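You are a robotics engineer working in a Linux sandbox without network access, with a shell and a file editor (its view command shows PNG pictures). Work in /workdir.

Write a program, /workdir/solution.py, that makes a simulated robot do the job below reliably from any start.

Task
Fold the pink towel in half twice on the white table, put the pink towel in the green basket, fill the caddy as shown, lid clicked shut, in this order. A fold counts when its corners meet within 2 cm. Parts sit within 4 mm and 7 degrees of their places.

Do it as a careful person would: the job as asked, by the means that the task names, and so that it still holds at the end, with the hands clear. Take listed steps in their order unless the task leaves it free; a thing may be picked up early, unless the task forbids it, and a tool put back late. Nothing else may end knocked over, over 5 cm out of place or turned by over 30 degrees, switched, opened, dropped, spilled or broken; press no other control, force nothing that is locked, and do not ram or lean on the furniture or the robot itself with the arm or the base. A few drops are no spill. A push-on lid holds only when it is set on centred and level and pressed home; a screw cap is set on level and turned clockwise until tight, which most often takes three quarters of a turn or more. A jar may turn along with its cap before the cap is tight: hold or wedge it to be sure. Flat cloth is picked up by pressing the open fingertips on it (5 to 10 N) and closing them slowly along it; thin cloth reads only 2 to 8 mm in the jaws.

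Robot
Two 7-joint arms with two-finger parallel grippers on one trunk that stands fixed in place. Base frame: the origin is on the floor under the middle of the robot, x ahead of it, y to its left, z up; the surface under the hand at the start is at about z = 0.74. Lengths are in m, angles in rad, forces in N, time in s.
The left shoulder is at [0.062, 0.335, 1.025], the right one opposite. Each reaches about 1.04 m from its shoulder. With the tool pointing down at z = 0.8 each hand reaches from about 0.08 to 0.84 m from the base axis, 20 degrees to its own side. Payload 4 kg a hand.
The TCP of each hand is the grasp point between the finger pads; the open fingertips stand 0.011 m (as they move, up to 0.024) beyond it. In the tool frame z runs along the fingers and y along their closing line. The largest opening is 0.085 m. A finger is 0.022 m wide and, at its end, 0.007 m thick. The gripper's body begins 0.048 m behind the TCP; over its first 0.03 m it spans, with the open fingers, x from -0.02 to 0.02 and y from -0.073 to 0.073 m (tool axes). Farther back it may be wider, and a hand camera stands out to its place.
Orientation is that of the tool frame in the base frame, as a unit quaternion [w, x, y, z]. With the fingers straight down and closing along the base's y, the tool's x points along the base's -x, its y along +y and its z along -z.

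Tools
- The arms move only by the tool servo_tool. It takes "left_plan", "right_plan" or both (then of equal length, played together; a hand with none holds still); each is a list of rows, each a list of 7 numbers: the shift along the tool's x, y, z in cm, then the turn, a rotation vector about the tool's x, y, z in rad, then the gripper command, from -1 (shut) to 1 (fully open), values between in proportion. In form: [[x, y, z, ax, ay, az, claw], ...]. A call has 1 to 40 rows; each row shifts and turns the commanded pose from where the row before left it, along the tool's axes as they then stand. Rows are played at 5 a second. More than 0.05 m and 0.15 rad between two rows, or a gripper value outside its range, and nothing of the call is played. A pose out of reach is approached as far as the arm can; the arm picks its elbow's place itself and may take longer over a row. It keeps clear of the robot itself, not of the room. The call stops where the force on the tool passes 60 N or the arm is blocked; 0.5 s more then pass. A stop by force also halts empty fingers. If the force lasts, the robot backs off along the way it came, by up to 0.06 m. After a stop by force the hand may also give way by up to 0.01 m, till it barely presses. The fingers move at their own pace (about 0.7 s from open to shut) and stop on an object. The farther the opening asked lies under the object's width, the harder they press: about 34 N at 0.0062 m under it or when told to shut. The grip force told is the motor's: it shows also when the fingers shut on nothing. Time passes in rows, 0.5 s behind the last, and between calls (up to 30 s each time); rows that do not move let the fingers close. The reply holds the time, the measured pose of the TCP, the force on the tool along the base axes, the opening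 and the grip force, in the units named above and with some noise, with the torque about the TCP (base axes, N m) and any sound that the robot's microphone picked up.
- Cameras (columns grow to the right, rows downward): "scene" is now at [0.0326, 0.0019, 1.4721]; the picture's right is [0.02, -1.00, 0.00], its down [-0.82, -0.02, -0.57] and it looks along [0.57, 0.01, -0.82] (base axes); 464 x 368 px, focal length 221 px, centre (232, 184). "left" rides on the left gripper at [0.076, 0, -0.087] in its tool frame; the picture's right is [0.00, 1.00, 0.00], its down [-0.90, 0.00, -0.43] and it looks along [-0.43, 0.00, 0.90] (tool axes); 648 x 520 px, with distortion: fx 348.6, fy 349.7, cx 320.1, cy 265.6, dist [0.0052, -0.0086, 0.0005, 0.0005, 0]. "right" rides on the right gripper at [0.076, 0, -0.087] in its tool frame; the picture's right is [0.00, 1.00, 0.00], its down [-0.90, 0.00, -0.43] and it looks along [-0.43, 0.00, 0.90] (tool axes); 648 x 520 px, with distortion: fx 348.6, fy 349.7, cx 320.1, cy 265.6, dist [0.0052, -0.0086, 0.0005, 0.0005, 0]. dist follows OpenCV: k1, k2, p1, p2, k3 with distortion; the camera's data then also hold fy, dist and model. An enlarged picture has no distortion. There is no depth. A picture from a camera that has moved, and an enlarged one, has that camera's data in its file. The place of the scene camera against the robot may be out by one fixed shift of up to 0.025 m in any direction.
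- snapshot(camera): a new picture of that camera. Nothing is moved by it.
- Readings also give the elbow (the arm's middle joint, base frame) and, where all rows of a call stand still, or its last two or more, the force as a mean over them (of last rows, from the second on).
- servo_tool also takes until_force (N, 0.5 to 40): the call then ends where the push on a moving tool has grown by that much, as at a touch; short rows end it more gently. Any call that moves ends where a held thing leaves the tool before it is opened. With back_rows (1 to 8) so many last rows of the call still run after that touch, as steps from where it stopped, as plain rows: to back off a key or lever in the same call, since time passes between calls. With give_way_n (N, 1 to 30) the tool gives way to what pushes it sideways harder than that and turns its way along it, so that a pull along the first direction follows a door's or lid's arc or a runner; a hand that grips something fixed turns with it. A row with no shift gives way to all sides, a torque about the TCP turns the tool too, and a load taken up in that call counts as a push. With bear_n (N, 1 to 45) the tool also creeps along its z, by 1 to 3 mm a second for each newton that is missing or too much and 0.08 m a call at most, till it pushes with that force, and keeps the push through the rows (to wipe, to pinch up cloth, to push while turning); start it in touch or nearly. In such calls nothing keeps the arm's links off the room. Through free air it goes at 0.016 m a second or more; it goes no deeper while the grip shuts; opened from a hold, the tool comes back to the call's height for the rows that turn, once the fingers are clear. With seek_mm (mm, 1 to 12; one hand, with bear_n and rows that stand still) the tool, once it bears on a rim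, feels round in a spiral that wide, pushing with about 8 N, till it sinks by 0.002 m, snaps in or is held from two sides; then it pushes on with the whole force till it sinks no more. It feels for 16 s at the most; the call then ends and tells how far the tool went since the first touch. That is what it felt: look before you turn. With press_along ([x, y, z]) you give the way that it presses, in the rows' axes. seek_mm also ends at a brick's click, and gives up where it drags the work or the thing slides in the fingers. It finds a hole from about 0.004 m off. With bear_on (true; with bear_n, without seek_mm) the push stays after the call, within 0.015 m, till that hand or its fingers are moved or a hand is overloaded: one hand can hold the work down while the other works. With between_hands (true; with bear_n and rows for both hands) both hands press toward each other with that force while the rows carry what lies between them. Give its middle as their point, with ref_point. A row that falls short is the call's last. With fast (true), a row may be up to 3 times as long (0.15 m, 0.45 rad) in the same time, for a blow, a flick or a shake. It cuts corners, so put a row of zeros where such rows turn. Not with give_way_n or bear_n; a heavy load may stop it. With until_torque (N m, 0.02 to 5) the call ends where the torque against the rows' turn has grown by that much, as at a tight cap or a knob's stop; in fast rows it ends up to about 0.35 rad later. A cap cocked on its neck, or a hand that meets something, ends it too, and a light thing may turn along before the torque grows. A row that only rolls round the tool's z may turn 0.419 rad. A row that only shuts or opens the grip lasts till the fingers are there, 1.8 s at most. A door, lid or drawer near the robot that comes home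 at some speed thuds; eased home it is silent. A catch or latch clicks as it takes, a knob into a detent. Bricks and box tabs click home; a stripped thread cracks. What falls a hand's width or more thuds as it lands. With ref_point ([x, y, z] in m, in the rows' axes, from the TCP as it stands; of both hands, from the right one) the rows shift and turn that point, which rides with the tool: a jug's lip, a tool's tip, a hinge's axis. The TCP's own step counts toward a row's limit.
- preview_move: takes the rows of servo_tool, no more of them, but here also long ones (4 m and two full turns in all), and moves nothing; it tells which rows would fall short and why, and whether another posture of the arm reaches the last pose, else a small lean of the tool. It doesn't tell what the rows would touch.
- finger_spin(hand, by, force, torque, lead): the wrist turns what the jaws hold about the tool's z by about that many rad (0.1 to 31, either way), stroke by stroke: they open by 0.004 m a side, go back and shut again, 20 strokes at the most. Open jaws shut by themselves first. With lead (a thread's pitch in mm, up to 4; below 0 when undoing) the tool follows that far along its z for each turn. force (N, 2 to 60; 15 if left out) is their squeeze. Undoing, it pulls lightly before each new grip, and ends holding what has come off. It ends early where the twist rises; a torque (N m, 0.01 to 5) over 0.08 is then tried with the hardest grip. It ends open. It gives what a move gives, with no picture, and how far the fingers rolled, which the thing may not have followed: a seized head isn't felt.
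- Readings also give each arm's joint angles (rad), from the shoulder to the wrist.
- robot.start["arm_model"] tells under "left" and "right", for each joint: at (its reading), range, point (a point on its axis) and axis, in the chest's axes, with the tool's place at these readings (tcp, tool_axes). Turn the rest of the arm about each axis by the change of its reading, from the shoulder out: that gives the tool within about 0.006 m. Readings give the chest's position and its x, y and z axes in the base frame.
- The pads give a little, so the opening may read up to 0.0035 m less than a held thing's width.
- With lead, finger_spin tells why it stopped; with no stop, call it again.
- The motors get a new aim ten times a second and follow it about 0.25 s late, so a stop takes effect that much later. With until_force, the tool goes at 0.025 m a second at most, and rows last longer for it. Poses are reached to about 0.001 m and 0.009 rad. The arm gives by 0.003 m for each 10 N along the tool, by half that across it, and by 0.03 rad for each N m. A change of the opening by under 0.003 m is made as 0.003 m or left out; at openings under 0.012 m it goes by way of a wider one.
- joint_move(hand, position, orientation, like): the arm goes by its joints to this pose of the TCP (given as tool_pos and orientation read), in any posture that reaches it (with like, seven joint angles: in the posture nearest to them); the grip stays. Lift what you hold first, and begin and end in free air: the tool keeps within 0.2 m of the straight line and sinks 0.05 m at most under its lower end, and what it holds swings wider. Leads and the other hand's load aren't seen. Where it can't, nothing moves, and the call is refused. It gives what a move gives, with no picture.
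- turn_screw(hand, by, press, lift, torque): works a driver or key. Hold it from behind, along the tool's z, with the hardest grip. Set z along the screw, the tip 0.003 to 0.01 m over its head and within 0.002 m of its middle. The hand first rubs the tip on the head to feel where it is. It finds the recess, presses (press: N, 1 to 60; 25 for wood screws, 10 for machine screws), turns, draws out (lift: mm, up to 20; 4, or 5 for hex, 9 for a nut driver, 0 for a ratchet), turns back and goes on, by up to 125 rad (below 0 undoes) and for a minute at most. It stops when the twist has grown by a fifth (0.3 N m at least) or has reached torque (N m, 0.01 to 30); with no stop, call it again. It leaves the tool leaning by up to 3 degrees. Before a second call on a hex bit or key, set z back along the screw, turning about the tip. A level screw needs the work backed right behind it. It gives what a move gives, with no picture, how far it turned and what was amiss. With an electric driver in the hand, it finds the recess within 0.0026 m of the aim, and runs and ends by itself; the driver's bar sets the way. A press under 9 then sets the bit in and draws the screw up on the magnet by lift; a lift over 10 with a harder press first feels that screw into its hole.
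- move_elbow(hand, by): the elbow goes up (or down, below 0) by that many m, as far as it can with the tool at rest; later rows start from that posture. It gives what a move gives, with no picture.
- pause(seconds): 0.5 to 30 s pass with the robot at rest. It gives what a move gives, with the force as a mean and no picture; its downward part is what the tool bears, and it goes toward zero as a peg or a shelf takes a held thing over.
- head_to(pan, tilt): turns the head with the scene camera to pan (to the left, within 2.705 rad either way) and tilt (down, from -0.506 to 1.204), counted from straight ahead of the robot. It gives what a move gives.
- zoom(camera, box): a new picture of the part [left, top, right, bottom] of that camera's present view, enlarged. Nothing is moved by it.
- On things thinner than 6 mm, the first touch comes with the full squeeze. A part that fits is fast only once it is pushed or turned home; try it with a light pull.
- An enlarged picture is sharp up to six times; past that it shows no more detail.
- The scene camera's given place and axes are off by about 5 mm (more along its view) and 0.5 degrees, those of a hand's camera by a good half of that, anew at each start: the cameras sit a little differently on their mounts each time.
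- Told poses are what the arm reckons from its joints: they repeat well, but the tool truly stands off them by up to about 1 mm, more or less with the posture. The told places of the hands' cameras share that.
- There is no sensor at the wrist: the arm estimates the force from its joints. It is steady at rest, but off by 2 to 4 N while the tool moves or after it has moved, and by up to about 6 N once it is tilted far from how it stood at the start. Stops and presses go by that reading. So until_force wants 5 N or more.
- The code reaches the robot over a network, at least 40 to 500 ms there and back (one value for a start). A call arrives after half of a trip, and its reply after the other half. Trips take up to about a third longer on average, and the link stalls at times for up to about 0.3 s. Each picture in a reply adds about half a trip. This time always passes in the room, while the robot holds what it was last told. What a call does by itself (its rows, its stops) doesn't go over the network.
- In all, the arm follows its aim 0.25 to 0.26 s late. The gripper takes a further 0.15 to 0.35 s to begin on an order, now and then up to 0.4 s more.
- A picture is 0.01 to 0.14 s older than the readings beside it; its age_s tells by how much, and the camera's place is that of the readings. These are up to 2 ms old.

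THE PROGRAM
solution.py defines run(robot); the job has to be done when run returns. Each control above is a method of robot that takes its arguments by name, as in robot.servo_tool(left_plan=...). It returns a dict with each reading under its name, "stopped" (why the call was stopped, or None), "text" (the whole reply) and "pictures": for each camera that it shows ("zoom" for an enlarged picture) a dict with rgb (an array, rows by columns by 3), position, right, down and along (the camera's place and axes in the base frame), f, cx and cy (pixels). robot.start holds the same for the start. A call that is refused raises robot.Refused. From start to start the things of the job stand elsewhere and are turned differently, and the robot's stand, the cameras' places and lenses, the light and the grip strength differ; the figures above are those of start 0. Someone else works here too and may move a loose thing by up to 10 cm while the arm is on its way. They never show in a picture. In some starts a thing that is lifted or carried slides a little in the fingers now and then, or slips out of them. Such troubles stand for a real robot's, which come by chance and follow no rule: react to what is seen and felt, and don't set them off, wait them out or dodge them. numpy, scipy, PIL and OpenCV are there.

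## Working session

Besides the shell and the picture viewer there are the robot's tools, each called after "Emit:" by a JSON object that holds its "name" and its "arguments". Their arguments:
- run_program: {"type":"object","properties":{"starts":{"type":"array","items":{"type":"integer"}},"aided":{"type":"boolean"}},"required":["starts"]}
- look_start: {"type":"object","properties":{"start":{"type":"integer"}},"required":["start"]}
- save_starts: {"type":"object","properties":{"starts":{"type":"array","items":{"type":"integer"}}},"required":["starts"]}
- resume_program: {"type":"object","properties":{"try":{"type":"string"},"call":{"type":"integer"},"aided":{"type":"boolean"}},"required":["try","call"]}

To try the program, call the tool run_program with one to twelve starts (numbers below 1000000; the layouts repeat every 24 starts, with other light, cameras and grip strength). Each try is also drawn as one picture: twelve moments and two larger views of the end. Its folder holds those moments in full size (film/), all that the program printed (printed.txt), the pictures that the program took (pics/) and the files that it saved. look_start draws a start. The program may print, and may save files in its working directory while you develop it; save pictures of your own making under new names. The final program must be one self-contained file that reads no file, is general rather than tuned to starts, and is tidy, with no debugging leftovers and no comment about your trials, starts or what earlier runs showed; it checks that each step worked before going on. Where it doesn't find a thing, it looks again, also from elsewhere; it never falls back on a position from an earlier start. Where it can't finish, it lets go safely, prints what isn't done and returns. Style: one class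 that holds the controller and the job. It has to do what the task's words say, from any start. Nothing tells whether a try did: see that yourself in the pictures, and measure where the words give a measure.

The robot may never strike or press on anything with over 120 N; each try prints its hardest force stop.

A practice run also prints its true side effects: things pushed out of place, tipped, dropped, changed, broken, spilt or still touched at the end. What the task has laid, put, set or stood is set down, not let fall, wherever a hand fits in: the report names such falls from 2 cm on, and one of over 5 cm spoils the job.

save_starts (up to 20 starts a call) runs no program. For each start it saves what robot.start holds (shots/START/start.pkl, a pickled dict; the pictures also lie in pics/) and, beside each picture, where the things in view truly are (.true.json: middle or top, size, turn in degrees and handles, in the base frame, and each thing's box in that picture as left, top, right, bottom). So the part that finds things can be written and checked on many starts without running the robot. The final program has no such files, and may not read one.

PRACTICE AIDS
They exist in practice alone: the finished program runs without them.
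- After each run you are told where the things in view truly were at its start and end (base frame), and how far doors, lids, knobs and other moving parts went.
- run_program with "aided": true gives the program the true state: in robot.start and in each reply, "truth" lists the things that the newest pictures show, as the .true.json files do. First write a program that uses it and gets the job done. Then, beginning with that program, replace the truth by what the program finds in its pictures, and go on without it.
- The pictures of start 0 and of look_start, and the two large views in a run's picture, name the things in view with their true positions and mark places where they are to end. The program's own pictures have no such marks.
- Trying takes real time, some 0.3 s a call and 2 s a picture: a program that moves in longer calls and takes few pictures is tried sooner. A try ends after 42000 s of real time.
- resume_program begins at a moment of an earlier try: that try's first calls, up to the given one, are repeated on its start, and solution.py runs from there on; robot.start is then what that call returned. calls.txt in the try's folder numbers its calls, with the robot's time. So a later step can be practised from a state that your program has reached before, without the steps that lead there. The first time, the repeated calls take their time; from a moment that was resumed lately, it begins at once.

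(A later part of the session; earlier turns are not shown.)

```bash
cd /workdir && cat src/e_towel.py
```

```text
    # ------------------------------------------------------------------ the towel

    def in_lane(self, ahead, aside=0.0):
        return np.array([self.lane.front + ahead, self.lane.middle[1] + aside])

    def see_towel(self, z=CLOTH_Z):
        """The towel's outline and corners in a new picture of the scene camera; it looks further afield if need be."""
        for half in (0.26, 0.5):
            self.view = self.overview(self.lane.middle, half)
            outline, corners = towel_in(self.view, self.lane.middle, half + 0.06, z)
            if outline is not None and area(outline) > 0.008 and np.abs(outline.mean(0) - self.lane.middle).max() < half:
                return outline, corners
        raise RuntimeError("the towel is not to be seen")

    def cloth_pose(self, hand, tips, inward, lean=0.15):
        """A waypoint of a hand that holds a corner, from which the cloth runs towards the heading inward."""
        return self.reaching(hand, tips, inward + self.facing[hand], lean * way(inward))

    def edge_poses(self, middle, z, span, inward=0.0, splay=math.pi / 4):
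        """Waypoints of both hands with an edge between them, from which the cloth runs towards the heading inward."""
        return {hand: self.cloth_pose(hand, at(middle + SIDE[hand] * span / 2 * across(way(inward)), z),
                                      inward - SIDE[hand] * max(splay, 0.4 * self.facing[hand])) for hand in HANDS}

    def holds(self, hand):
        return self.opening[hand] == 0 and self.gap(hand) > HELD_GAP

    def carry(self, waypoints, step=0.035):
        """Leads the hands that hold the towel through waypoints, each given by hand, and checks their hold."""
        stop = self.follow({hand: [waypoint[hand] for waypoint in waypoints] for hand in waypoints[0]}, step)
        if not all(self.holds(hand) for hand in waypoints[0]):
            raise RuntimeError("the towel slipped")
        if stop:
            raise RuntimeError(f"the towel could not be carried: {stop}")

    def let_go(self, *hands, width=0.05):
        """Opens the hands slowly, one after the other, and lifts them off the cloth."""
        for hand in hands:
            place = self.pose(hand)[0]
            self.follow({hand: [(place + 2e-4 * (1 + row) * UP, None, max(opening, self.gap(hand)))
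                                for row, opening in enumerate(np.arange(0.012, width + 0.001, 0.005))]}, rest=1)
        self.follow({hand: [(self.pose(hand)[0] + 0.06 * UP, None, None)] for hand in hands}, step=0.025)

    def astride(self, hand, corner, grab, height):
        """A waypoint with the open fingers on both sides of a corner, turned against it no more than the arm needs."""
        spot = corner.tip + grab.bite * corner.inward
        for angle in (0.0, 0.2, -0.2, 0.4, -0.4, 0.6, -0.6, 0.0):
            inward = way(heading(corner.inward) + angle)
            place, axes, _ = self.reaching(hand, at(spot, TABLE_Z), heading(inward) + self.facing[hand],
                                           grab.leans[hand] * inward, grab.width, inward)
            tilt = axes[:2, 2] @ inward
            if self.posture(hand, place, axes)[1] <= 0 and abs(tilt) < 0.6:
                break
        tips = at(spot + 0.03 * max(tilt, 0) * inward, grab.depth + 0.011 * abs(tilt))
        if height:
            return self.reaching(hand, tips + height * UP, *yaw_and_lean(axes), grab.width)
        return tips - fingertip(grab.width) * axes[:, 2], axes, grab.width

    def seen_anew(self, hand, corner, z):
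        """The corner as the hand's own camera shows it."""
        def unlike(other):
            return np.linalg.norm(other.tip - corner.tip) + 0.05 * np.linalg.norm(other.inward - corner.inward)

        found = towel_in(self.picture(hand), corner.tip, 0.17, z)[1]
        if not found or min(map(unlike, found)) > 0.13:
            raise RuntimeError("the towel's corner is gone")
        return min(found, key=unlike)

    def gather(self, hands, grab):
        """Shuts the fingers slowly along the table; two hands draw together by what they gather of their edge."""
        starts, width = {hand: self.pose(hand) for hand in hands}, grab.width
        openings = [*np.arange(width - 0.005, 0.011, -0.005), 0.0, 0.0, 0.0]
        paths = {hand: [] for hand in hands}
        for hand, (place, axes) in starts.items():
            closer = grab.bite / 2 * unit((starts[OTHER[hand]][0] - place) * [1, 1, 0]) if len(hands) == 2 else np.zeros(3)
            for lagging, opening in zip([width, width] + openings, openings):
                back = (fingertip(lagging) - fingertip(width)) * axes[:, 2] + 1e-4 * len(paths[hand]) * axes[:, 0]
                paths[hand].append((place - back + grab.ease * UP + closer * (1 - opening / width), None, opening))
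        for first in range(0, len(openings), 6):
            self.follow({hand: path[first:first + 6] for hand, path in paths.items()}, rest=2 * (first + 6 >= len(openings)))

    def come_over(self, corners, grab):
        """Brings the hands over their corners from their own sides, so that the arms keep clear of each other."""
        for hand, corner in corners.items():
            place, axes, _ = self.astride(hand, corner, grab, 0.09)
            apart = 0.06 * unit(corner.tip - corners[OTHER[hand]].tip) if len(corners) == 2 else np.zeros(2)
            if hand == "right" and self.holds("left"):
                apart[1] -= np.clip(corner.tip[1] - self.lane.right - 0.1, 0, 0.15)
            self.swing(hand, place + at(apart, 0), axes)
            if apart[1] < -0.07:
                self.move(hand, place + at(apart, 0.03), axes)

    def take_corners(self, corners, grab, look=True):
        """Takes a corner of the towel in each of the given hands, with as many layers as the grab is meant for."""
        self.come_over(corners, grab)
        grab = SimpleNamespace(**vars(grab))
        for attempt in range(3):
            for glance in range(3):
                self.follow({hand: [self.astride(hand, corner, grab, 0.09)] for hand, corner in corners.items()})
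                before = corners
                corners = {hand: self.seen_anew(hand, corner, grab.level) if look else corner
                           for hand, corner in before.items()}
                errors = [corners[hand].tip - before[hand].tip for hand in corners]
                if look and attempt == glance == 0:
                    self.scene_errors += [self.scene_shift + error for error in errors if np.linalg.norm(error) < 0.04]
                    self.scene_shift = np.median(self.scene_errors or [self.scene_shift], axis=0)
                if np.linalg.norm(errors, axis=1).max() < 0.03:
                    break
            self.follow({hand: [self.astride(hand, corner, grab, 0.035)] for hand, corner in corners.items()})
            self.follow({hand: [self.astride(hand, corner, grab, 0)] for hand, corner in corners.items()},
                        step=0.005, until_force=grab.force)
            if all(self.tips(hand)[2] < grab.ceiling for hand in corners):
                self.gather(list(corners), grab)
            gaps = [self.gap(hand) for hand in corners]
            least, most = grab.gaps if attempt < 2 else (HELD_GAP, 0.03)
            if least < min(gaps) and max(gaps) < most:
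                self.bite.update({hand: grab.bite for hand in corners})
                return
            self.let_go(*corners, width=grab.width)
            if most < max(gaps) < 0.03:
                grab.ease += 0.003
            else:
                grab.ease, grab.bite, grab.width = grab.ease / 3, grab.bite + 0.004, min(grab.width + 0.008, 0.084)
        raise RuntimeError("the towel's corner could not be gripped")

    def lift_towel(self, hint=None):
        """Hangs the towel from the left hand, by its flattest corner at the front right or near a hinted place."""
        def doubt(corner):
            distance = corner.tip.sum() if hint is None else np.linalg.norm(corner.tip - hint)
            return corner.flaw / 0.0007 + abs(corner.angle - 1.54) / 0.2 + distance / 0.06

        tried = []
        for attempt in range(5):
            self.park(*HANDS)
            outline, corners = self.see_towel()
            corners = [corner for corner in corners if all(math.dist(corner.tip, tip) > 0.03 for tip in tried)]
            try:
                if attempt >= 2 or not corners:
                    corner = SimpleNamespace(tip=outline.mean(0) + [0, GRABS["top"].bite], inward=way(-math.pi / 2))
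                    return self.lift_by(corner, GRABS["top"], outline.mean(0), look=False)
                corner = min(corners, key=doubt)
                tried.append(corner.tip)
                return self.lift_by(corner, GRABS["first"], outline.mean(0))
            except RuntimeError as setback:
                print("Trying again:", setback)
                self.hands_free()
        raise RuntimeError("the towel could not be lifted")

    def lift_by(self, corner, grab, middle, look=True):
        grab = SimpleNamespace(**vars(grab))
        self.facing["left"] = math.pi * (abs(self.roll("left", at(corner.tip, 0.8), tool_axes(heading(corner.inward)))) > 2.55)
        while grab.bite < 0.05 and (corner.tip + grab.bite * corner.inward)[1] < self.lane.right + 0.02:
            grab.bite += 0.005
        self.take_corners({"left": corner}, grab, look)
        self.hang_aside(middle)

    def hang_aside(self, middle):
        """Lifts the towel over its middle, and then out of the right hand's way."""
        tips, inward = self.tips("left"), yaw_and_lean(self.pose("left")[1])[0] - self.facing["left"]
        self.carry([{"left": self.cloth_pose("left", place, angle, 0.0)} for place, angle in (
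            (at(tips[:2] + 0.3 * (middle - tips[:2]), max(tips[2], 0.87)), inward), (at(middle, 1.08), inward),
            (at(self.in_lane(0.08, 0.05), 1.19), -math.pi / 2), (at(self.in_lane(0.08, 0.22), 1.19), -math.pi / 2))],
            0.045)

    def trail(self, length):
        """Drags the towel, which hangs down that far, to the left over the table; gives its outline and its corners."""
        self.park("right")
        self.carry([{"left": self.cloth_pose("left", at(self.in_lane(0.12, aside * length - 0.11), TABLE_Z + up * length),
                                             -math.pi / 2, 0.0)}
                    for aside, up in ((0, 1.09), (0, 1), (0.27, 0.89), (0.89, 0.47))], 0.04)
        return self.see_towel()

    def opposite_corner(self, other_end):
        """Lays out the corner opposite the one by which the towel hangs; till one is held well, takes its other end."""
        for _ in range(7):
            other_end = other_end or self.bite["left"] > CLEAN_BITE
            outline, corners = self.trail(HANGING_LENGTH)
            corners = sorted((corner for corner in corners if corner.angle < 2.0 and corner.tip[1] < self.lane.middle[1] + 0.1),
                             key=lambda corner: corner.tip[1])
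            lengths = [math.dist(at(corner.tip, CLOTH_Z), self.tips("left")) + self.bite["left"] for corner in corners]
            if lengths and lengths[0] > max([0.36] + [length + 0.03 for length in lengths[1:]]) and not other_end:
                return corners[0]
            end, other_end = outline[np.argmin(outline[:, 1])], False
            if end[1] > self.lane.middle[1] + 0.04:
                length = math.dist(at(end, CLOTH_Z), self.tips("left")) + 0.03
                self.hang_aside(self.in_lane(0.12, 0.1))
                outline = self.trail(length)[0]
                end = outline[np.argmin(outline[:, 1])]
            self.carry([{"left": self.cloth_pose("left", at(self.tips("left")[:2] + [0, 0.03], 0.795), -math.pi / 2, 0.0)}])
            self.let_go("left")
            self.lift_towel(end)
        raise RuntimeError("the towel's opposite corner does not lie free")

    def hang_anew(self):
        """After a setback, hangs the towel from the left hand again; a folded one by its top layer's corner."""
        if self.holds("right") or self.tips("right")[2] < TRAVEL_Z:
            self.follow({"right": [(None, None, max(0.04, self.gap("right")))]}, rest=2)
            self.shift("right", [-0.01, -0.05, 0.06], step=0.025)
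        self.park("right")
        corner, self.stack = self.stack, None
        if self.holds("left"):
            self.hang_aside(self.in_lane(0.12))
        elif corner is not None:
            self.lift_by(corner, GRABS["top"], corner.tip + 0.1 * corner.inward, look=False)
        else:
            self.lift_towel()

    def spread_out(self, opposite):
        """From the towel hanging by one corner, by way of a triangle, to the towel lying open."""
        self.facing["right"] = 0.0
        self.take_corners({"right": opposite}, GRABS["single"])
        span = np.linalg.norm(TOWEL) - sum(self.bite.values()) - 0.004
        stations = [(0.11, 0.88, 0.82), (0.08, 0.99, 0.9), (-0.01, 0.975, 1), (0.01, 0.94, 1)]
        for _ in range(2):
            self.carry([self.edge_poses(self.in_lane(ahead, span / 2 - 0.15) + self.nearer(), z, share * span,
                                        splay=math.pi / 2)
                        for ahead, z, share in stations + [(0.24, 0.8, 1), (0.26, 0.79, 1)]])
            hand, corner = self.upper_corner()
            if corner is not None:
                self.let_go(hand)
                self.facing[hand] = 0.0
                self.take_corners({hand: corner}, GRABS["single"])
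                return self.hang_and_lay()
            edge = max(-0.1, 0.24 - self.lane.front - self.nearer()[0])
            stations = [(0.16, 0.99, 0.95), (edge, 0.99, 1), (edge, 0.925, 1), (0.0, 0.92, 1)]
        raise RuntimeError("the towel did not open into a triangle")

    def nearer(self):
        """By how much the triangle is laid off the lane, so that the right hand reaches its free corners."""
        arm = self.in_lane(0.13, 0.075) - self.shoulder["right"][:2]
        return -max(np.linalg.norm(arm) - 0.79, 0) * unit(arm)

    def upper_corner(self):
        """The hand at the end of the long edge of the triangle's upper flap, and that flap's free corner, if it shows."""
        found = [(0.005, None, None)]
        for corner, hand in itertools.product(self.see_towel()[1], HANDS):
            edge = self.tips(hand)[:2] - corner.tip
            lengths = [np.linalg.norm(self.tips(end)[:2] - corner.tip) + self.bite[end] for end in (hand, OTHER[hand])]
            if np.abs(lengths - TOWEL + 0.015).sum() < 0.07:
                found.append((crease(self.view, corner.tip + 0.35 * edge, corner.tip + 0.65 * edge), hand, corner))
        return max(found, key=lambda candidate: candidate[0])[1:]

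    def span(self):
        """How far apart the hands are when a short edge is straight between them."""
        return TOWEL[1] - 0.72 * sum(self.bite.values()) - 0.011

    def hang_and_lay(self):
        """Lifts the towel by the short edge between the hands and lays it down till it lies flat and free.

        Drawn away from the robot it shows its other edge; drawn back, the edge between the hands lies flat too.
        """
        def through(*stations):
            return [self.edge_poses(self.in_lane(ahead), z, self.span()) for ahead, z in stations]

        left, right = (self.tips(hand)[:2] for hand in HANDS)
        middle, inward = (left + right) / 2, heading(left - right) - math.pi / 2
        start = min(np.linalg.norm(left - right), self.span())
        self.carry([self.edge_poses(middle + 0.02 * way(inward), 0.83, start, inward),
                    self.edge_poses((middle + self.in_lane(0.15)) / 2, 0.96, start, inward / 2)]
                   + through((0.12, 1.11), (-0.03, 1.11), (-0.02, 1.07), (0.285, 0.835)))
        left, right = self.near_corners()
        if left is None or (left.tip[0] + right.tip[0]) / 2 > self.in_lane(0.095)[0]:
            raise RuntimeError("the towel does not come to lie flat")
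        self.carry(through((0.2, 0.97), (0.22, 1.1), (0.35, 1.1)))
        self.call("pause", seconds=1.0)
        self.carry(through((0.345, 1.07), (0.22, 0.985), (0.05, 0.83), (0.0, 0.768)), 0.03)
        self.let_go("right", "left")

    def near_corners(self):
        """The left and the right corner of the open towel's near edge, if that lies flat."""
        corners = self.see_towel()[1]
        left, right = (min((corner for corner in corners if abs(corner.angle - math.pi / 2) < 0.35
                            and corner.inward @ way(-SIDE[hand] * math.pi / 4) > 0.8),
                           key=lambda corner: corner.tip[0], default=None) for hand in HANDS)
        if left is None or right is None or abs(math.dist(left.tip, right.tip) - TOWEL[1]) > 0.025:
            return None, None
        return left, right

    def rectangle(self, middle, shape):
        """The corners of the towel, which has to lie as a rectangle of that shape; counter-clockwise from the near left.

        It takes two pictures with the hand turned differently, so that the way its camera sits cancels out.
        """
        if shape is not OPEN:
            self.stack = SimpleNamespace(tip=middle + shape.size / 2 * [1, -1], inward=way(0.75 * math.pi))
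        self.park("right")
        found, turns = [], []
        for yaw in (0.4, -math.pi / 2):
            picture = self.look("left", at(middle + [0.2 * shape.size[0], 0], shape.level), 0.16 + 0.7 * max(shape.size), yaw)
            fit, even = rectangle_in(picture, middle, shape)
            if not even:
                raise RuntimeError("the towel does not lie as an even rectangle")
            middle = fit[:2]
            found.append(fit)
            turns.append(np.exp(1j * yaw_and_lean(self.pose("left")[1])[0]))
        places = np.array(found)[:, :2] @ [1, 1j]
        middle = (places[0] * turns[1] - places[1] * turns[0]) / (turns[1] - turns[0])
        return placed(standing([middle.real, middle.imag], 0, np.mean(found, 0)[2]),
                      np.array([[-1, 1, 0], [-1, -1, 0], [1, -1, 0], [1, 1, 0]]) * at(shape.size / 2, 0))[:, :2]

    def fold(self, plan, corners):
        """Pinches the towel across its middle, lifts it so that both halves hang, and lays these down on each other.

        They are drawn towards the robot as they come down. The fingers point along the table while the ends land, as
        far as the arms allow, so that the lower layers don't fall behind round a bend. Each hand leans towards its
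        shoulder, so that its wrist bends in the plane of its arm.
        """
        grab = SimpleNamespace(**vars(plan.grab))
        end = self.crease_place(plan)
        grab.leans = {hand: np.clip(0.05 + SIDE[hand] * heading(end + [plan.hanging, SIDE[hand] * plan.aside]
                                                                - self.shoulder[hand][:2]), -plan.splay, 0)
                      for hand in HANDS}
        path = [self.crease_poses(plan, grab, at(end + [back * plan.hanging, 0], 0.755 + up * plan.hanging),
                                  0.0, lean) for (back, up), lean in zip(LAYING, plan.leans)]
        ahead = heading(corners[2:].mean(0) - corners[:2].mean(0))
        middle = corners.mean(0) + plan.lead * way(ahead)
        self.facing = {hand: 0.0 for hand in HANDS}
        outward = {hand: SIDE[hand] * across(way(ahead)) for hand in HANDS}
        self.take_corners({hand: SimpleNamespace(tip=middle + plan.aside * outward[hand], inward=outward[hand])
                           for hand in HANDS}, grab, look=False)
        self.stack = None
        self.carry([self.crease_poses(plan, grab, at(middle, z), ahead, 0.0) for z in (0.8, 0.78 + plan.hanging)]
                   + path[:1], 0.02)
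        self.call("pause", seconds=1.0)
        self.carry(path[1:], 0.02)
        starts = {hand: self.pose(hand) for hand in HANDS}
        self.follow({hand: [(place + (0.006 + 1e-4 * row) * UP, None, self.gap(hand) + 0.022) for row in range(3)]
                     + [(place - 0.05 * axes[:, 2], None, None)] for hand, (place, axes) in starts.items()}, step=0.01)

    def crease_place(self, plan):
        """Where a fold's crease comes to lie: far enough from the shoulders, as long as the towel stays in the lane."""
        return self.in_lane(np.clip(0.52 - self.lane.front, plan.end, LANE_DEPTH - LAYING[0][0] * plan.hanging))

    def crease_poses(self, plan, grab, middle, ahead, lean):
        """Waypoints of the hands that hold a crease; their fingers point ahead by lean, or as far as the arms allow."""
        yaws = {hand: ahead + SIDE[hand] * math.pi / 2 for hand in HANDS}
        tips = {hand: middle + at(plan.aside * way(yaws[hand]), 0) for hand in HANDS}
        poses = {hand: self.reaching(hand, tips[hand], yaw, grab.leans[hand] * way(yaw), along=way(yaw))
                 for hand, yaw in yaws.items()}
        for lean in np.arange(0.05, lean + 0.01, 0.05):
            axes = {hand: tool_axes(yaws[hand], lean * way(ahead)) @ turn([0, grab.leans[hand], 0]) for hand in HANDS}
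            leant = {hand: (tips[hand] - fingertip(0) * axes[hand][:, 2], axes[hand], 0.0) for hand in HANDS}
            if min(np.linalg.norm(self.wrist(hand, *leant[hand][:2])) for hand in HANDS) < EASY_SPAN:
                break
            if max(self.posture(hand, *leant[hand][:2])[1] for hand in HANDS) <= 0:
                poses = leant
        return poses

    def turn_round(self, middle):
        """Turns the halved towel on the table by a quarter turn, under the open fingertips."""
        self.park("right")
        start = self.reaching("left", at(middle, 0.8), 0.0, opening=FULL_OPENING)
        self.swing("left", *start)
        self.move("left", *start)
        self.move("left", *self.reaching("left", at(middle, 0.747), 0.0, opening=FULL_OPENING), step=0.005, until_force=7)
        self.follow({"left": [self.reaching("left", self.tips("left"), -yaw, opening=FULL_OPENING)
                              for yaw in np.linspace(0, math.pi / 2, 17)[1:]]}, rest=1)
        self.shift("left", 0.05 * UP, step=0.015)

    def corner_view(self, corner):
        """A picture from straight above a corner of the folded towel."""
        place, axes, _ = self.reaching("left", at(corner.tip + [0, 0.075], 0.86), -math.pi / 2, opening=FULL_OPENING)
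        self.swing("left", place, axes, FULL_OPENING)
        self.move("left", place, axes)
        return self.picture("left")

    def open_corner(self, corner):
        """Finds the folded towel's open corner near a place."""
        for _ in range(2):
            picture, before = self.corner_view(corner), corner.tip
            for reach in (0.045, 0.015):
                ahead, over = way(heading(corner.inward) + math.pi / 4), way(heading(corner.inward) + 3 * math.pi / 4)
                left = border(picture, corner.tip + 0.01 * ahead, corner.tip + 0.1 * ahead, reach, 0.753)
                near = border(picture, corner.tip - 0.13 * over, corner.tip - 0.01 * over, reach, 0.753)
                if left is None or near is None:
                    raise RuntimeError("the folded towel's edges are not to be seen")
                ways = unit(left[1] - left[0]), unit(near[0] - near[1])
                along = np.linalg.solve(np.column_stack([ways[0], -ways[1]]), near[0] - left[0])[0]
                corner = SimpleNamespace(tip=left[0] + along * ways[0], inward=unit(ways[0] + ways[1]))
            if math.dist(corner.tip, before) < 0.02:
                break
        return corner

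    def glance(self, hand, corner, side):
        """An enlarged picture of the open corner, taken aslant from the heading side and clear of the parts."""
        target, lean = at(corner.tip + 0.008 * corner.inward, STACK_Z), -0.35 * way(side)
        parts = np.vstack([placed(pose, skin(THINGS[key])) for key, pose in self.loose.items()])
        for distance in np.arange(0.2, 0.35, 0.02):
            camera = target + distance * at(math.cos(0.7) * way(side), math.sin(0.7))
            tips = camera - tool_axes(side, lean) @ (CAMERA_PLACE - fingertip(FULL_OPENING) * UP)
            waypoint = self.reaching(hand, tips, side, lean, FULL_OPENING)
            if room(*waypoint, parts) > 0.015:
                break
        if math.dist(self.tips(hand), tips) > 0.2:
            self.swing(hand, *waypoint)
        self.move(hand, *waypoint)
        return self.enlarged(hand, self.picture(hand), target, 0.055)

    def check_corners(self, near, stage):
        """Checks that the four corners meet near a place, by how their tips show from several sides.

        Across the line of sight they show their distances; along it the heights of the layers add to these.
        """
        self.stack = near
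        corner = self.stack = self.open_corner(near)
        hand, spreads = "left" if corner.tip[1] > 0.09 else "right", []
        self.park(OTHER[hand])
        for side in heading(-corner.inward) + np.array(GLANCES):
            tips = layer_tips(self.glance(hand, corner, side), corner)
            if len(tips):
                spreads += [np.ptp(tips @ across(way(side))) - 0.001, np.ptp(tips @ way(side)) - 0.016]
        self.park("right")
        corner.spread = max((spread for spread in spreads if spread > LEAST_SPREAD), default=math.inf)
        print(f"The towel's corners lie {1000 * corner.spread:.0f} mm apart." if corner.spread < math.inf
              else "Not all of the towel's corners are to be seen.")
        if corner.spread > next(limits[stage] for share, limits in DEMANDS.items() if self.time_used() < share):
            raise RuntimeError("its corners do not meet")
        return corner

    def time_used(self):
        return (time.monotonic() - self.began) / TOWEL_TIME

    def fold_and_stow(self):
        """Folds the towel twice and lays it into the basket; after any setback it is hung up and spread out again."""
        self.lift_towel()
        self.move_caddy()
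        for attempt in range(30):
            try:
                same_grip = attempt > 0 and self.holds("left")
                if attempt:
                    self.hang_anew()
                self.spread_out(self.opposite_corner(other_end=same_grip))
                return self.fold_twice()
            except (RuntimeError, self.robot.Refused) as setback:
                print("Setback with the towel:", setback)
            if self.time_used() > 1:
                break
        raise RuntimeError("the towel could not be folded in time")

    def fold_twice(self):
        """Folds the open towel twice and lays it into the basket; gives how far apart its corners lie there."""
        self.fold(FIRST_FOLD, self.rectangle(self.in_lane(0.16), OPEN))
        middle = self.crease_place(FIRST_FOLD) + [0.072, 0]
        self.turn_round(middle)
        self.fold(SECOND_FOLD, self.rectangle(middle, HALVED))
        corners = self.rectangle(self.crease_place(SECOND_FOLD) + [0.05, 0], QUARTERED)
        corner = self.check_corners(corner_at(corners, 2), stage=0)
        self.find_basket(self.basket[0])
        corner = self.check_corners(self.put_in_basket(corner), stage=1)
        self.check_stowed()
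        return corner.spread

    def check_stowed(self):
        """Checks that all of the towel lies within the basket's rim."""
        picture = self.find_basket(self.basket[0])
        middle, size, yaw = self.basket
        outline = towel_in(picture, middle, 0.3, STACK_Z)[0]
        if outline is None or np.any(np.abs((outline - middle) @ turn([0, 0, yaw])[:2, :2]) > size / 2):
            raise RuntimeError("the towel does not lie inside the basket")

    def put_in_basket(self, corner):
        """Carries the folded towel by its four corners and lays it into the basket; gives where these then lie."""
        middle, _, yaw = self.basket
        self.facing["left"], self.stack = math.pi, None
        self.take_corners({"left": corner}, GRABS["stack"], look=False)
        tips, inward = self.tips("left"), yaw + 0.75 * math.pi
        end = placed(standing(middle, 0, yaw), [0.062, -0.07, 0])[:2] + self.bite["left"] * way(inward)
        self.carry([{"left": self.reaching("left", at(place, z), angle + math.pi)} for place, z, angle in (
            (tips[:2], 0.8, heading(corner.inward)), (tips[:2] + 0.04 * corner.inward, 0.95, inward),
            (end + 0.11 * way(inward), 0.95, inward), (end + 0.11 * way(inward), 0.9, inward),
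            (end + 0.02 * way(inward), 0.8, inward), (end, tips[2] + 0.006, inward))], 0.025)
        self.let_go("left", width=GRABS["stack"].width)
        return SimpleNamespace(tip=end - self.bite["left"] * way(inward), inward=way(inward))
```

```bash
cd /workdir && cat src/g_whole.py src/z_run.py; cat dev/tw.py; cat dev/build.sh
```

```text
    # ------------------------------------------------------------------ the whole job

    def hands_free(self):
        """Lowers whatever a hand still holds till it rests, lets go and takes the hands up."""
        for hand in HANDS:
            if self.holds(hand):
                self.shift(hand, (CLOTH_Z + 0.02 - self.tips(hand)[2]) * UP, step=0.005, until_force=8)
            if self.opening[hand] == 0:
                self.move(hand, opening=min(self.gap(hand) + 0.03, FULL_OPENING), rest=1)
        self.rise(*HANDS)

    def do_towel(self):
        """Folds and stows the towel in a lane that is cleared for it; tells whether its corners meet."""
        slid = self.clear_lane()
        try:
            return self.fold_and_stow() <= CORNER_PLAY
        finally:
            self.hands_free()
            if slid > 0.03:
                self.slide_basket(-slid)

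    def work(self):
        todo = {"fold": "fold the towel twice so that its corners meet", "stow": "put the towel in the basket",
                **{key: f"set in the {part.name}" for key, part in PARTS.items()},
                "straighten": "stand the comb and the toothbrush straight"}
        try:
            self.survey()
            if self.do_towel():
                del todo["fold"]
            del todo["stow"]
            self.park("left")
            self.measure_caddy()
            self.find_parts(PARTS, self.tray[0][:2], (0.2, 0.26))
            for key in PARTS:
                self.fill(key)
                del todo[key]
            self.straighten()
            del todo["straighten"]
        except (RuntimeError, self.robot.Refused) as failure:
            print(f"Stopped, because {failure}.")
        self.hands_free()
        print(f"Not done: {', '.join(todo.values())}." if todo else "The job is done.")
def run(robot):
    Job(robot).work()
def K(s): return np.array(s.known['pink towel']['own_corners'])
def name_corners(s):
    c=K(s); o=np.argsort(-c[:,1]); l=sorted(o[:2],key=lambda i:c[i,2]); pair={0:1,1:0,2:3,3:2}
    s.ids=[l[0],l[1],pair[l[1]],pair[l[0]]]
def spread(c): return max(math.dist(a[:2],b[:2]) for a in c for b in c)
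def report(s,tag):
    c=K(s)[s.ids]
    if tag=='fold1': s.log('##',tag,'D-A',((c[1]-c[0])*1000).round(),'C-B',((c[2]-c[3])*1000).round(),'AB %.0f'%(1000*math.dist(c[0],c[3])))
    else: s.log('##',tag,'A',c[0],'D C B',*[((x-c[0])*1000).round() for x in c[1:]],'spread %.0f'%(1000*spread(c)))
    return c
RUN=int(os.getcwd().split('/')[-1].split('_')[0]) if os.getcwd().split('/')[-1][:3].isdigit() else 0
def state9(s):
    s.lane=SimpleNamespace(left=.2035,right=-.205,front=.395,middle=np.array([.545,.0335])); s.basket=(np.array([.505,.336]),np.array([.218,.247]),.07); s.scene_shift=np.array([.003,.006])
def framed(s,tag,inward):
    c=K(s)[s.ids]; R=turn([0,0,-inward])[:2,:2]
    s.log('##',tag,'A',c[0],'(in,left) D C B',*[(np.append(R@(x-c[0])[:2],x[2]-c[0][2])*1000).round() for x in c[1:]],'spread %.0f'%(1000*spread(c)))
def state0(s):
    s.lane=SimpleNamespace(left=.1814,right=-.1678,front=.3682,middle=np.array([.5182,-.0052])); s.basket=(np.array([.4766,.3131]),np.array([.2167,.2461]),-.083); s.scene_shift=np.array([-0.021,0.002])
    s.bite={h:0.016 for h in HANDS}
def peek(s,target,yaw,elev,dist,lean=0.0):
    """camera on the side yaw of the target"""
    axes=tool_axes(yaw,-lean*way(yaw)); cam=target+dist*at(math.cos(elev)*way(yaw),math.sin(elev))
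    tips=cam-axes@(CAMERA_PLACE-[0,0,fingertip(FULL_OPENING)])
    w=s.reaching('left',tips,yaw,-lean*way(yaw),FULL_OPENING)
    if s.tips('left')[2]<0.95 and abs(wrap(yaw_and_lean(s.pose('left')[1])[0]-yaw))<1.2: s.move('left',*w)
    else: s.swing('left',*w); s.move('left',*w)
    place,axes=s.pose('left'); d=(target-place)@axes-CAMERA_PLACE; z=d@[-0.43,0,0.9]
    u,v=320+349*d[1]/z,265+349*(d@[-0.9,0,-0.43])/z; u,v=np.clip(u,120,528),np.clip(v,96,424)
    s.call('zoom',camera='left',box=[float(u-120),float(v-96),float(u+120),float(v+96)])
def rect_err(s,r,tag):
    c=K(s); s.log('##',tag,'seen-true',*[((min(r,key=lambda p:math.dist(p,x[:2]))-x[:2])*1000).round() for x in c[s.ids]],'sides',(np.linalg.norm(r-np.roll(r,1,0),axis=1)*1000).round())
def name_flat(s):
    c=K(s); o=np.argsort(c[:,0]); l=max(o[:2],key=lambda i:c[i,1]); s.ids=[l,3-l,3-(l^1),l^1]   # A near left (inner), D far left (outer), C far right (outer), B near right
    s.log('## flat',*c[s.ids])
def state21(s):
    s.lane=SimpleNamespace(left=.1797,right=-.23,front=.4163,middle=np.array([.5663,-.0203])); s.basket=(np.array([.525,.3171]),np.array([.2175,.2466]),.1419); s.scene_shift=np.array([-0.0141,0.0079])
    s.bite={h:0.016 for h in HANDS}
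def stacked(s,tag,yaw):
    """offsets in the stack's frame (x toward the open edge, y toward the second crease)"""
    c=K(s)[s.ids]; R=turn([0,0,-yaw])[:2,:2]; v=[np.append(R@(x-c[0])[:2],x[2]-c[0][2])*1000 for x in c]
    s.log('##',tag,'yaw %.0f'%math.degrees(yaw),'A',c[0],'D C B',*[x.round() for x in v[1:]],'C-B',(v[2]-v[3])[:2].round(),'spread %.0f'%(1000*spread(c)))
def watch_folds(s,peeks=True):
    rect,fold,check=s.rectangle,s.fold,s.check_corners
    def rect2(middle,shape):
        r=None
        try: r=rect(middle,shape)
        finally:
            if shape is OPEN: name_flat(s)
            elif shape is HALVED: report(s,'fold1')
            else: stacked(s,'fold2',0.33 if r is None else heading(r[2]-r[1]))
        rect_err(s,r,'rect'); return r
    def check2(c,limit):
        try: c=check(c,limit)
        finally:
            if c.tip[1]>s.lane.left: stacked(s,'basket',heading(c.inward)-0.75*math.pi)
        if peeks:
            out=heading(-c.inward); t=at(c.tip+0.008*c.inward,0.755)
            peek(s,t,-math.pi/2,1.55,0.2)
            for yaw,elev,dist in ((out,0.85,0.2),): peek(s,t,yaw,elev,dist,0.25)
        return c
    s.rectangle=rect2; s.check_corners=check2
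def pairs(s,tag,snap=True):
    if snap: s.snap()
    c=K(s)[s.ids]; A,D,C,B=c; d=lambda p,q:'%s=%.0f'%(fmt(((p-q)*1000).round()),1000*math.dist(p[:2],q[:2]))
    s.log('##',tag,'gap',s.gap('left'),'A',((A-s.tips('left'))*1000).round(),'A-D',d(A,D),'B-C',d(B,C),'B-A',d(B,A),'C-D',d(C,D),'spread %.0f'%(1000*spread(c)))
def reach(s,tag):
    s.snap(); c=K(s)[s.ids]; p=s.tips('left')-0.025*s.pose('left')[1][:,2]; r=np.linalg.norm(c-p,axis=1)*1000
    s.log('##',tag,'gap',s.gap('left'),'ADCB',*[(x*1000).round() for x in c-s.tips('left')],'A-D %.0f B-C %.0f C-D %.0f'%(r[0]-r[1],r[3]-r[2],r[2]-r[1]))
def top_view(s,yaw=-math.pi/2):
    s.look('left',at(K(s)[:,:2].mean(0)*0.5+0.5*np.array(s.known['pink towel']['centre'][:2]),0.755),0.26,yaw)
#!/bin/bash
cd /workdir; if [ $# -gt 0 ]; then (cat src/[a-y]*_*.py dev/dbg.py; echo "TAG='$(date +%s)'"; cat "$@") > solution.py; else cat src/*.py > solution.py; fi; python3 -m py_compile solution.py
```

```bash
cd /workdir && cat src/a_head.py src/b1_view.py src/b2_things.py; cat tmp/r.sh; ls runs 2>/dev/null | tail -5; ls
```

```text
"""Folds the pink towel twice, puts it into the green basket and fills the wash caddy."""
import itertools
import math
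import re
import time
from types import SimpleNamespace

import cv2
import numpy as np
from scipy import ndimage, optimize
from scipy.spatial.transform import Rotation

HANDS = ("left", "right")
OTHER = {"left": "right", "right": "left"}
SIDE = {"left": 1.0, "right": -1.0}
UP = np.array([0.0, 0.0, 1.0])

# The robot.
FULL_OPENING = 0.085
WRIST_TO_TCP = 0.3095
UPPER_ARM = 0.4208
FOREARM = 0.3143
WRIST_SPAN = (0.25, 0.715)
EASY_SPAN = 0.3
WRIST_BEND = 1.98
WRIST_ROLL = 2.85
CAMERA_PLACE = np.array([0.076, 0.0, -0.087])
TRAVEL_Z = 0.99


def unit(v):
    v = np.asarray(v, float)
    return v / max(np.linalg.norm(v), 1e-12)


def wrap(angle, period=2 * math.pi):
    return (angle + period / 2) % period - period / 2


def heading(v):
    return math.atan2(v[1], v[0])


def way(angle):
    return np.array([math.cos(angle), math.sin(angle)])


def across(v):
    return np.array([-v[1], v[0]])


def at(xy, z):
    return np.array([xy[0], xy[1], z], float)


def turn(vector):
    return Rotation.from_rotvec(vector).as_matrix()


def turn_vector(matrix):
    return Rotation.from_matrix(matrix).as_rotvec()


def tool_axes(yaw, lean=(0.0, 0.0)):
    """A downward tool whose camera stands out towards yaw; lean swings the fingers that way (rad)."""
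    return turn([lean[1], -lean[0], 0]) @ turn([0, 0, yaw]) @ np.diag([1.0, -1.0, -1.0])


def yaw_and_lean(axes):
    lean = unit(axes[:2, 2]) * math.acos(np.clip(-axes[2, 2], -1, 1))
    return heading((turn([-lean[1], lean[0], 0]) @ axes)[:, 0]), lean


def claw(opening):
    return float(np.clip(2 * opening / FULL_OPENING - 1, -1, 1))


def camera_axes(picture):
    return np.array([picture["right"], picture["down"], picture["along"]], float)


def project(picture, points):
    """Pixels of points of the base frame; what lies behind the camera falls far outside the picture."""
    local = (np.asarray(points, float) - picture["position"]) @ camera_axes(picture).T
    k1, k2, p1, p2, k3 = picture.get("dist", [0.0] * 5)
    x, y = (np.clip(local[..., i] / np.maximum(local[..., 2], 1e-4), -2, 2) for i in (0, 1))
    r2 = x * x + y * y
    radial = 1 + r2 * (k1 + r2 * (k2 + r2 * k3))
    x, y = (x * radial + 2 * p1 * x * y + p2 * (r2 + 2 * x * x), y * radial + p1 * (r2 + 2 * y * y) + 2 * p2 * x * y)
    pixels = np.stack([x * picture["f"] + picture["cx"], y * picture.get("fy", picture["f"]) + picture["cy"]], -1)
    pixels[(local[..., 2] < 0.01) | (r2 > 3)] = -1e4
    return pixels


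def sample(image, pixels, outside=0):
    """The image's values at pixels (rows by columns by 2)."""
    pixels = np.asarray(pixels, np.float32)
    return cv2.remap(image, pixels[..., 0], pixels[..., 1], cv2.INTER_LINEAR, borderValue=(outside,) * 3)


def loft(rings):
    """Points round a convex body, from rings of (height, half length, half width, corner radius)."""
    angles = np.radians([quarter + step for quarter in (0, 90, 180, 270) for step in (0, 15, 30, 45, 60, 75, 90)])
    signs = np.repeat([[1, 1], [-1, 1], [-1, -1], [1, -1]], 7, axis=0)
    return np.vstack([np.column_stack([signs * [x - r, y - r] + r * np.column_stack([np.cos(angles), np.sin(angles)]),
                                       np.full(len(angles), z)]) for z, x, y, r in rings])


def rounded_box(x, y, height, r):
    edge = [(0, r), (0.3 * r, 0.3 * r), (r, 0)]
    return loft([(z, x - inset, y - inset, r - inset) for rise, inset in edge for z in (rise, height - rise)])


def skin(thing):
    """Points close together all round a thing."""
    return np.vstack([np.linspace(piece, np.roll(piece, -1, 0), 12).reshape(-1, 3) for piece in thing.pieces])


def toppled(part, radius, width):
    """A part that lies on its side, as a thing of its own; upright is the part's pose in that thing's frame."""
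    upright = np.array([-0.055, 0, radius]), np.array([[0.0, 0, 1], [1, 0, 0], [0, 1, 0]])
    pieces = [piece @ upright[1].T + upright[0] for piece in (np.array(part.core), *part.pieces)]
    return SimpleNamespace(**{**vars(part), "core": pieces[0], "pieces": pieces[1:], "upright": upright, "turns": 1,
                              "sweep": 2 * math.pi, "grip": radius / 3, "width": width})


def caddy_edges():
    """The edges of the caddy's top: points, the way from the top over the edge, and whether a hole lies there."""
    found = []
    for middle, half, hole in (((0, 0), CADDY[:2] / 2, 0), (PARTS["dish"].place, (0.0435, 0.0292), 0),
                               (PARTS["comb"].place, (0.0152, 0.0042), 1)):
        for side in (np.array([1, 0]), np.array([0, 1]), np.array([-1, 0]), np.array([0, -1])):
            length = abs(across(side) @ half) - 0.002
            for s in np.linspace(-length, length, int(length / (0.0015 if hole else 0.003)) + 1):
                found.append([*(middle + side * half + s * across(side)), CADDY[2], *(-side if hole else side), hole])
    for key, radius in (("mug", 0.0266), ("tube", 0.0162), ("brush", 0.0081)):
        for angle in np.linspace(0, 2 * math.pi, 14 + int(700 * radius), endpoint=False):
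            found.append([*(PARTS[key].place + radius * way(angle)), CADDY[2], *-way(angle), 1])
    found = np.array(found)
    return found[:, :3], np.column_stack([found[:, 3:5], np.zeros(len(found))]), found[:, 5] > 0


# Colours: the range of hue (degrees) and of saturation.
COLOURS = {"blue": (205, 226, 0.50, 2), "light blue": (172, 217, 0.17, 0.52), "yellow": (38, 66, 0.24, 2),
           "red": (-8, 10, 0.38, 2), "green": (95, 175, 0.22, 2), "brown": (7, 30, 0.22, 0.66),
           "orange": (14, 46, 0.36, 2), "pink": (-42, -7, 0.2, 0.7), "mint": (92, 178, 0.125, 2)}

# The parts in the leaflet's order, each in its own frame with the origin under its foot. pieces: convex bodies;
# core: points inside its coloured portion; cover: the share of its outline that has its colour; turns: the turns that
# leave it the same (0: all); sweep: the range of yaws in which it is looked for; place: where it goes in the caddy's
# frame; rim and seat: the heights over the table at which its foot goes in and comes to rest; grip: the height of the
# fingertips over its foot, and its width there; facing: the camera's heading against it; nestle: if it would keel over
# in its hole, the shift along the caddy's y and the turn about its x with which it is stood against the hole's side.
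PARTS = {
    "dish": SimpleNamespace(
        name="soap dish", colour="blue", cover=1.0, turns=2, sweep=math.pi, place=np.array([-0.0717, 0.0]),
        rim=0.036, seat=0.030, grip=0.0085, width=0.056, facing=0.0, nestle=None,
        pieces=[np.vstack([rounded_box(0.0422, 0.0277, 0.0135, 0.003), loft([(0.0195, 0.0394, 0.0249, 0.001)])])],
        core=[(x, y, 0.012) for x in (-0.036, -0.012, 0.012, 0.036) for y in (-0.022, 0, 0.022)]),
    "soap": SimpleNamespace(
        name="soap", colour="yellow", cover=1.0, turns=2, sweep=math.pi, place=np.array([-0.0717, 0.0]),
        rim=0.0495, seat=0.034, grip=0.0165, width=0.04, facing=0.0, nestle=None,
        pieces=[rounded_box(0.034, 0.02, 0.027, 0.006)],
        core=[(x, y, 0.018) for x in (-0.029, 0, 0.029) for y in (-0.016, 0, 0.016)]),
    "lid": SimpleNamespace(
        name="lid", colour="light blue", cover=1.0, turns=2, sweep=math.pi, place=np.array([-0.0717, 0.0]),
        rim=0.0495, seat=0.044, grip=0.005, width=0.056, facing=0.0, nestle=None,
        pieces=[rounded_box(0.0425, 0.028, 0.023, 0.0035)],
        core=[(x, y, 0.018) for x in (-0.037, -0.012, 0.012, 0.037) for y in (-0.023, 0, 0.023)]),
    "mug": SimpleNamespace(
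        name="mug", colour="red", cover=1.0, turns=0, sweep=0.0, place=np.array([0.0092, 0.0]),
        rim=0.036, seat=0.006, grip=0.055, width=0.056, facing=0.0, nestle=None,
        pieces=[loft([(z, r, r, r) for z, r in ((0, 0.022), (0.003, 0.0245), (0.088, 0.0285))])],
        core=[(*(0.021 * way(k * math.pi / 3)), z) for k in range(6) for z in (0.012, 0.078)]),
    "tube": SimpleNamespace(
        name="toothpaste", colour="mint", cover=0.36, turns=2, sweep=math.pi, place=np.array([0.0642, 0.0]),
        rim=0.036, seat=0.006, grip=0.092, width=0.011, facing=0.0, nestle=None,
        pieces=[loft([(0, 0.0135, 0.0118, 0.011), (0.002, 0.015, 0.0132, 0.0125), (0.022, 0.015, 0.0132, 0.0125),
                      (0.043, 0.016, 0.0122, 0.0122), (0.061, 0.0175, 0.0104, 0.0104), (0.124, 0.0225, 0.001, 0.001)])],
        core=[(*(0.011 * way(k * math.pi / 2)), z) for k in range(4) for z in (0.008, 0.052)]
        + [(x, 0, 0.121) for x in (-0.018, -0.006, 0.006, 0.018)]),
    "comb": SimpleNamespace(
        name="comb", colour="brown", cover=0.8, turns=1, sweep=math.pi, place=np.array([0.103, 0.020]),
        rim=0.036, seat=0.006, grip=0.117, width=0.006, facing=math.pi, nestle=(0.0015, -0.025),
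        pieces=[rounded_box(0.014, 0.003, 0.15, 0.002)],
        core=[(x, 0, z) for x in (-0.01, 0, 0.01) for z in (0.045, 0.08, 0.11, 0.143)]),
    "brush": SimpleNamespace(
        name="toothbrush", colour="orange", cover=0.9, turns=1, sweep=0.0, place=np.array([0.1033, -0.018]),
        rim=0.036, seat=0.006, grip=0.146, width=0.011, facing=math.pi / 2, nestle=(-0.0032, -0.018),
        pieces=[loft([(z, r, r, r) for z, r in ((0, 0.004), (0.004, 0.0065), (0.092, 0.0065), (0.126, 0.0028))]),
                loft([(z, 0.0028, 0.0028, 0.0028) for z in (0.126, 0.151)]),
                rounded_box(0.0054, 0.0028, 0.027, 0.002) + [0, 0, 0.151]],
        core=[(0, 0, z) for z in (0.05, 0.065, 0.08, 0.095, 0.11, 0.13, 0.145)]),
}
LYING = {"lying mug": toppled(PARTS["mug"], 0.026, 0.054), "lying tube": toppled(PARTS["tube"], 0.013, 0.034)}
THINGS = {**PARTS, **LYING, "caddy": SimpleNamespace(name="caddy", turns=2, grip=0.008, width=0.078, facing=0.0,
                                                     pieces=[rounded_box(0.124, 0.039, 0.036, 0.001)])}
TABLE_Z = 0.74
TRAY_Z = 0.744
TRAY = np.array([0.24, 0.30])
DISH_ON_TRAY = np.array([-0.054, -0.095])
RIM_Z = 0.78
CLOTH_Z = 0.744
TOWEL = np.array([0.338, 0.258])
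CADDY = np.array([0.248, 0.078, 0.036])
CADDY_EDGES = caddy_edges()
MOST_LEAN = {"comb": 0.042, "brush": 0.033}

# Ways to take a corner of the towel: how far from its tip, with what opening and how leant the fingers come down,
# how deep and how hard, the height under which they have to get, how far they then ease off, the height at which its
# outline lies, and the range of the gap between the shut fingers.
ACROSS = {"depth": 0.738, "force": 14, "ceiling": 0.77, "ease": 0.0, "level": CLOTH_Z, "gaps": (0.0013, 0.03),
          "leans": {"left": 0.15, "right": 0.15}}
GRABS = {name: SimpleNamespace(**{**ACROSS, **values}) for name, values in {
    "first": {"bite": 0.02, "width": 0.045, "depth": 0.7405, "leans": {"left": 0.0}},
    "top": {"bite": 0.06, "width": 0.036, "depth": 0.744, "force": 6, "ceiling": 0.82, "ease": 0.002,
            "gaps": (0.0013, 0.0062), "leans": {"left": 0.0}},
    "single": {"bite": 0.016, "width": 0.058},
    "one layer": {"bite": 0.0, "width": 0.045, "gaps": (0.002, 0.03)},
    "two layers": {"bite": 0.0, "width": 0.06, "gaps": (0.008, 0.03)},
    "stack": {"bite": 0.055, "width": 0.078, "ceiling": 0.79, "gaps": (0.013, 0.04), "leans": {"left": 0.0}}}.items()}
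LANE_MARGINS = (0.042, 0.022)
LANE_DEPTH = 0.335
HELD_GAP = 0.0013
HANGING_LENGTH = 0.405
CLEAN_BITE = 0.025

# The towel's shapes: the size along x and y; the height of the outline; by what share of its area, and how far inward
# and outward, it may miss a rectangle; how much its near half, which the fingers may have creased, counts.
OPEN = SimpleNamespace(size=TOWEL, level=CLOTH_Z, slack=0.16, play=(-0.014, 0.028), near_weight=0.05)
HALVED = SimpleNamespace(size=np.array([0.261, 0.175]), level=0.747, slack=0.12, play=(-0.014, 0.014), near_weight=1.0)
QUARTERED = SimpleNamespace(size=np.array([0.133, 0.175]), level=0.754, slack=0.18, play=(-0.018, 0.018), near_weight=1.0)

# The folds. aside: how far from the middle the hands pinch; lead: how far beyond the outline's middle; splay: how far
# the hands may lean apart; hanging: how far the halves hang down; leans: how the fingers point ahead on the way down;
# end: where in the lane the crease comes to lie.
FIRST_FOLD = SimpleNamespace(aside=0.085, grab=GRABS["one layer"], lead=-0.001, splay=0.4, hanging=0.155,
                             leans=(1.55, 1.55, 1.55, 1.3, 0.9, 0.7), end=0.08)
SECOND_FOLD = SimpleNamespace(aside=0.06, grab=GRABS["two layers"], lead=0.0035, splay=0.22, hanging=0.115,
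                              leans=(1.55, 1.55, 1.5, 1.3, 1.0, 0.8), end=0.12)
LAYING = (1.48, 1.12), (1.42, 0.97), (0.97, 0.77), (0.58, 0.45), (0.2, 0.13), (0, 0)

# The folded towel's open corner: the height of its middle, the sides from which it is looked at (from its diagonal),
# how far apart its tips may lie, and how far apart the thickness of the layers keeps them at the least.
STACK_Z = 0.755
GLANCES = (0.0, -0.35, -0.7)
CORNER_PLAY = 0.02
LEAST_SPREAD = 0.013

# The real time that the towel may take, and how far apart its corners may lie, on the table and in the basket, up to
# each share of that time: as it runs out, a fold is kept rather than done again.
TOWEL_TIME = 6600
DEMANDS = {0.45: (CORNER_PLAY, CORNER_PLAY), 0.8: (CORNER_PLAY, 0.03), 0.9: (0.03, 0.035), math.inf: (math.inf,) * 2}
#!/bin/bash
for d in runs/$1_*; do echo == $d; grep -E "##|!!|> |END${2:+|$2}" $d/log.txt | grep -v seen_anew | cut -c1-${W:-190}; done
078_start2
078_start23
078_start3
078_start4
078_start5
__pycache__
dev
pics
runs
shots
solution.py
src
start0
tmp
toy
```

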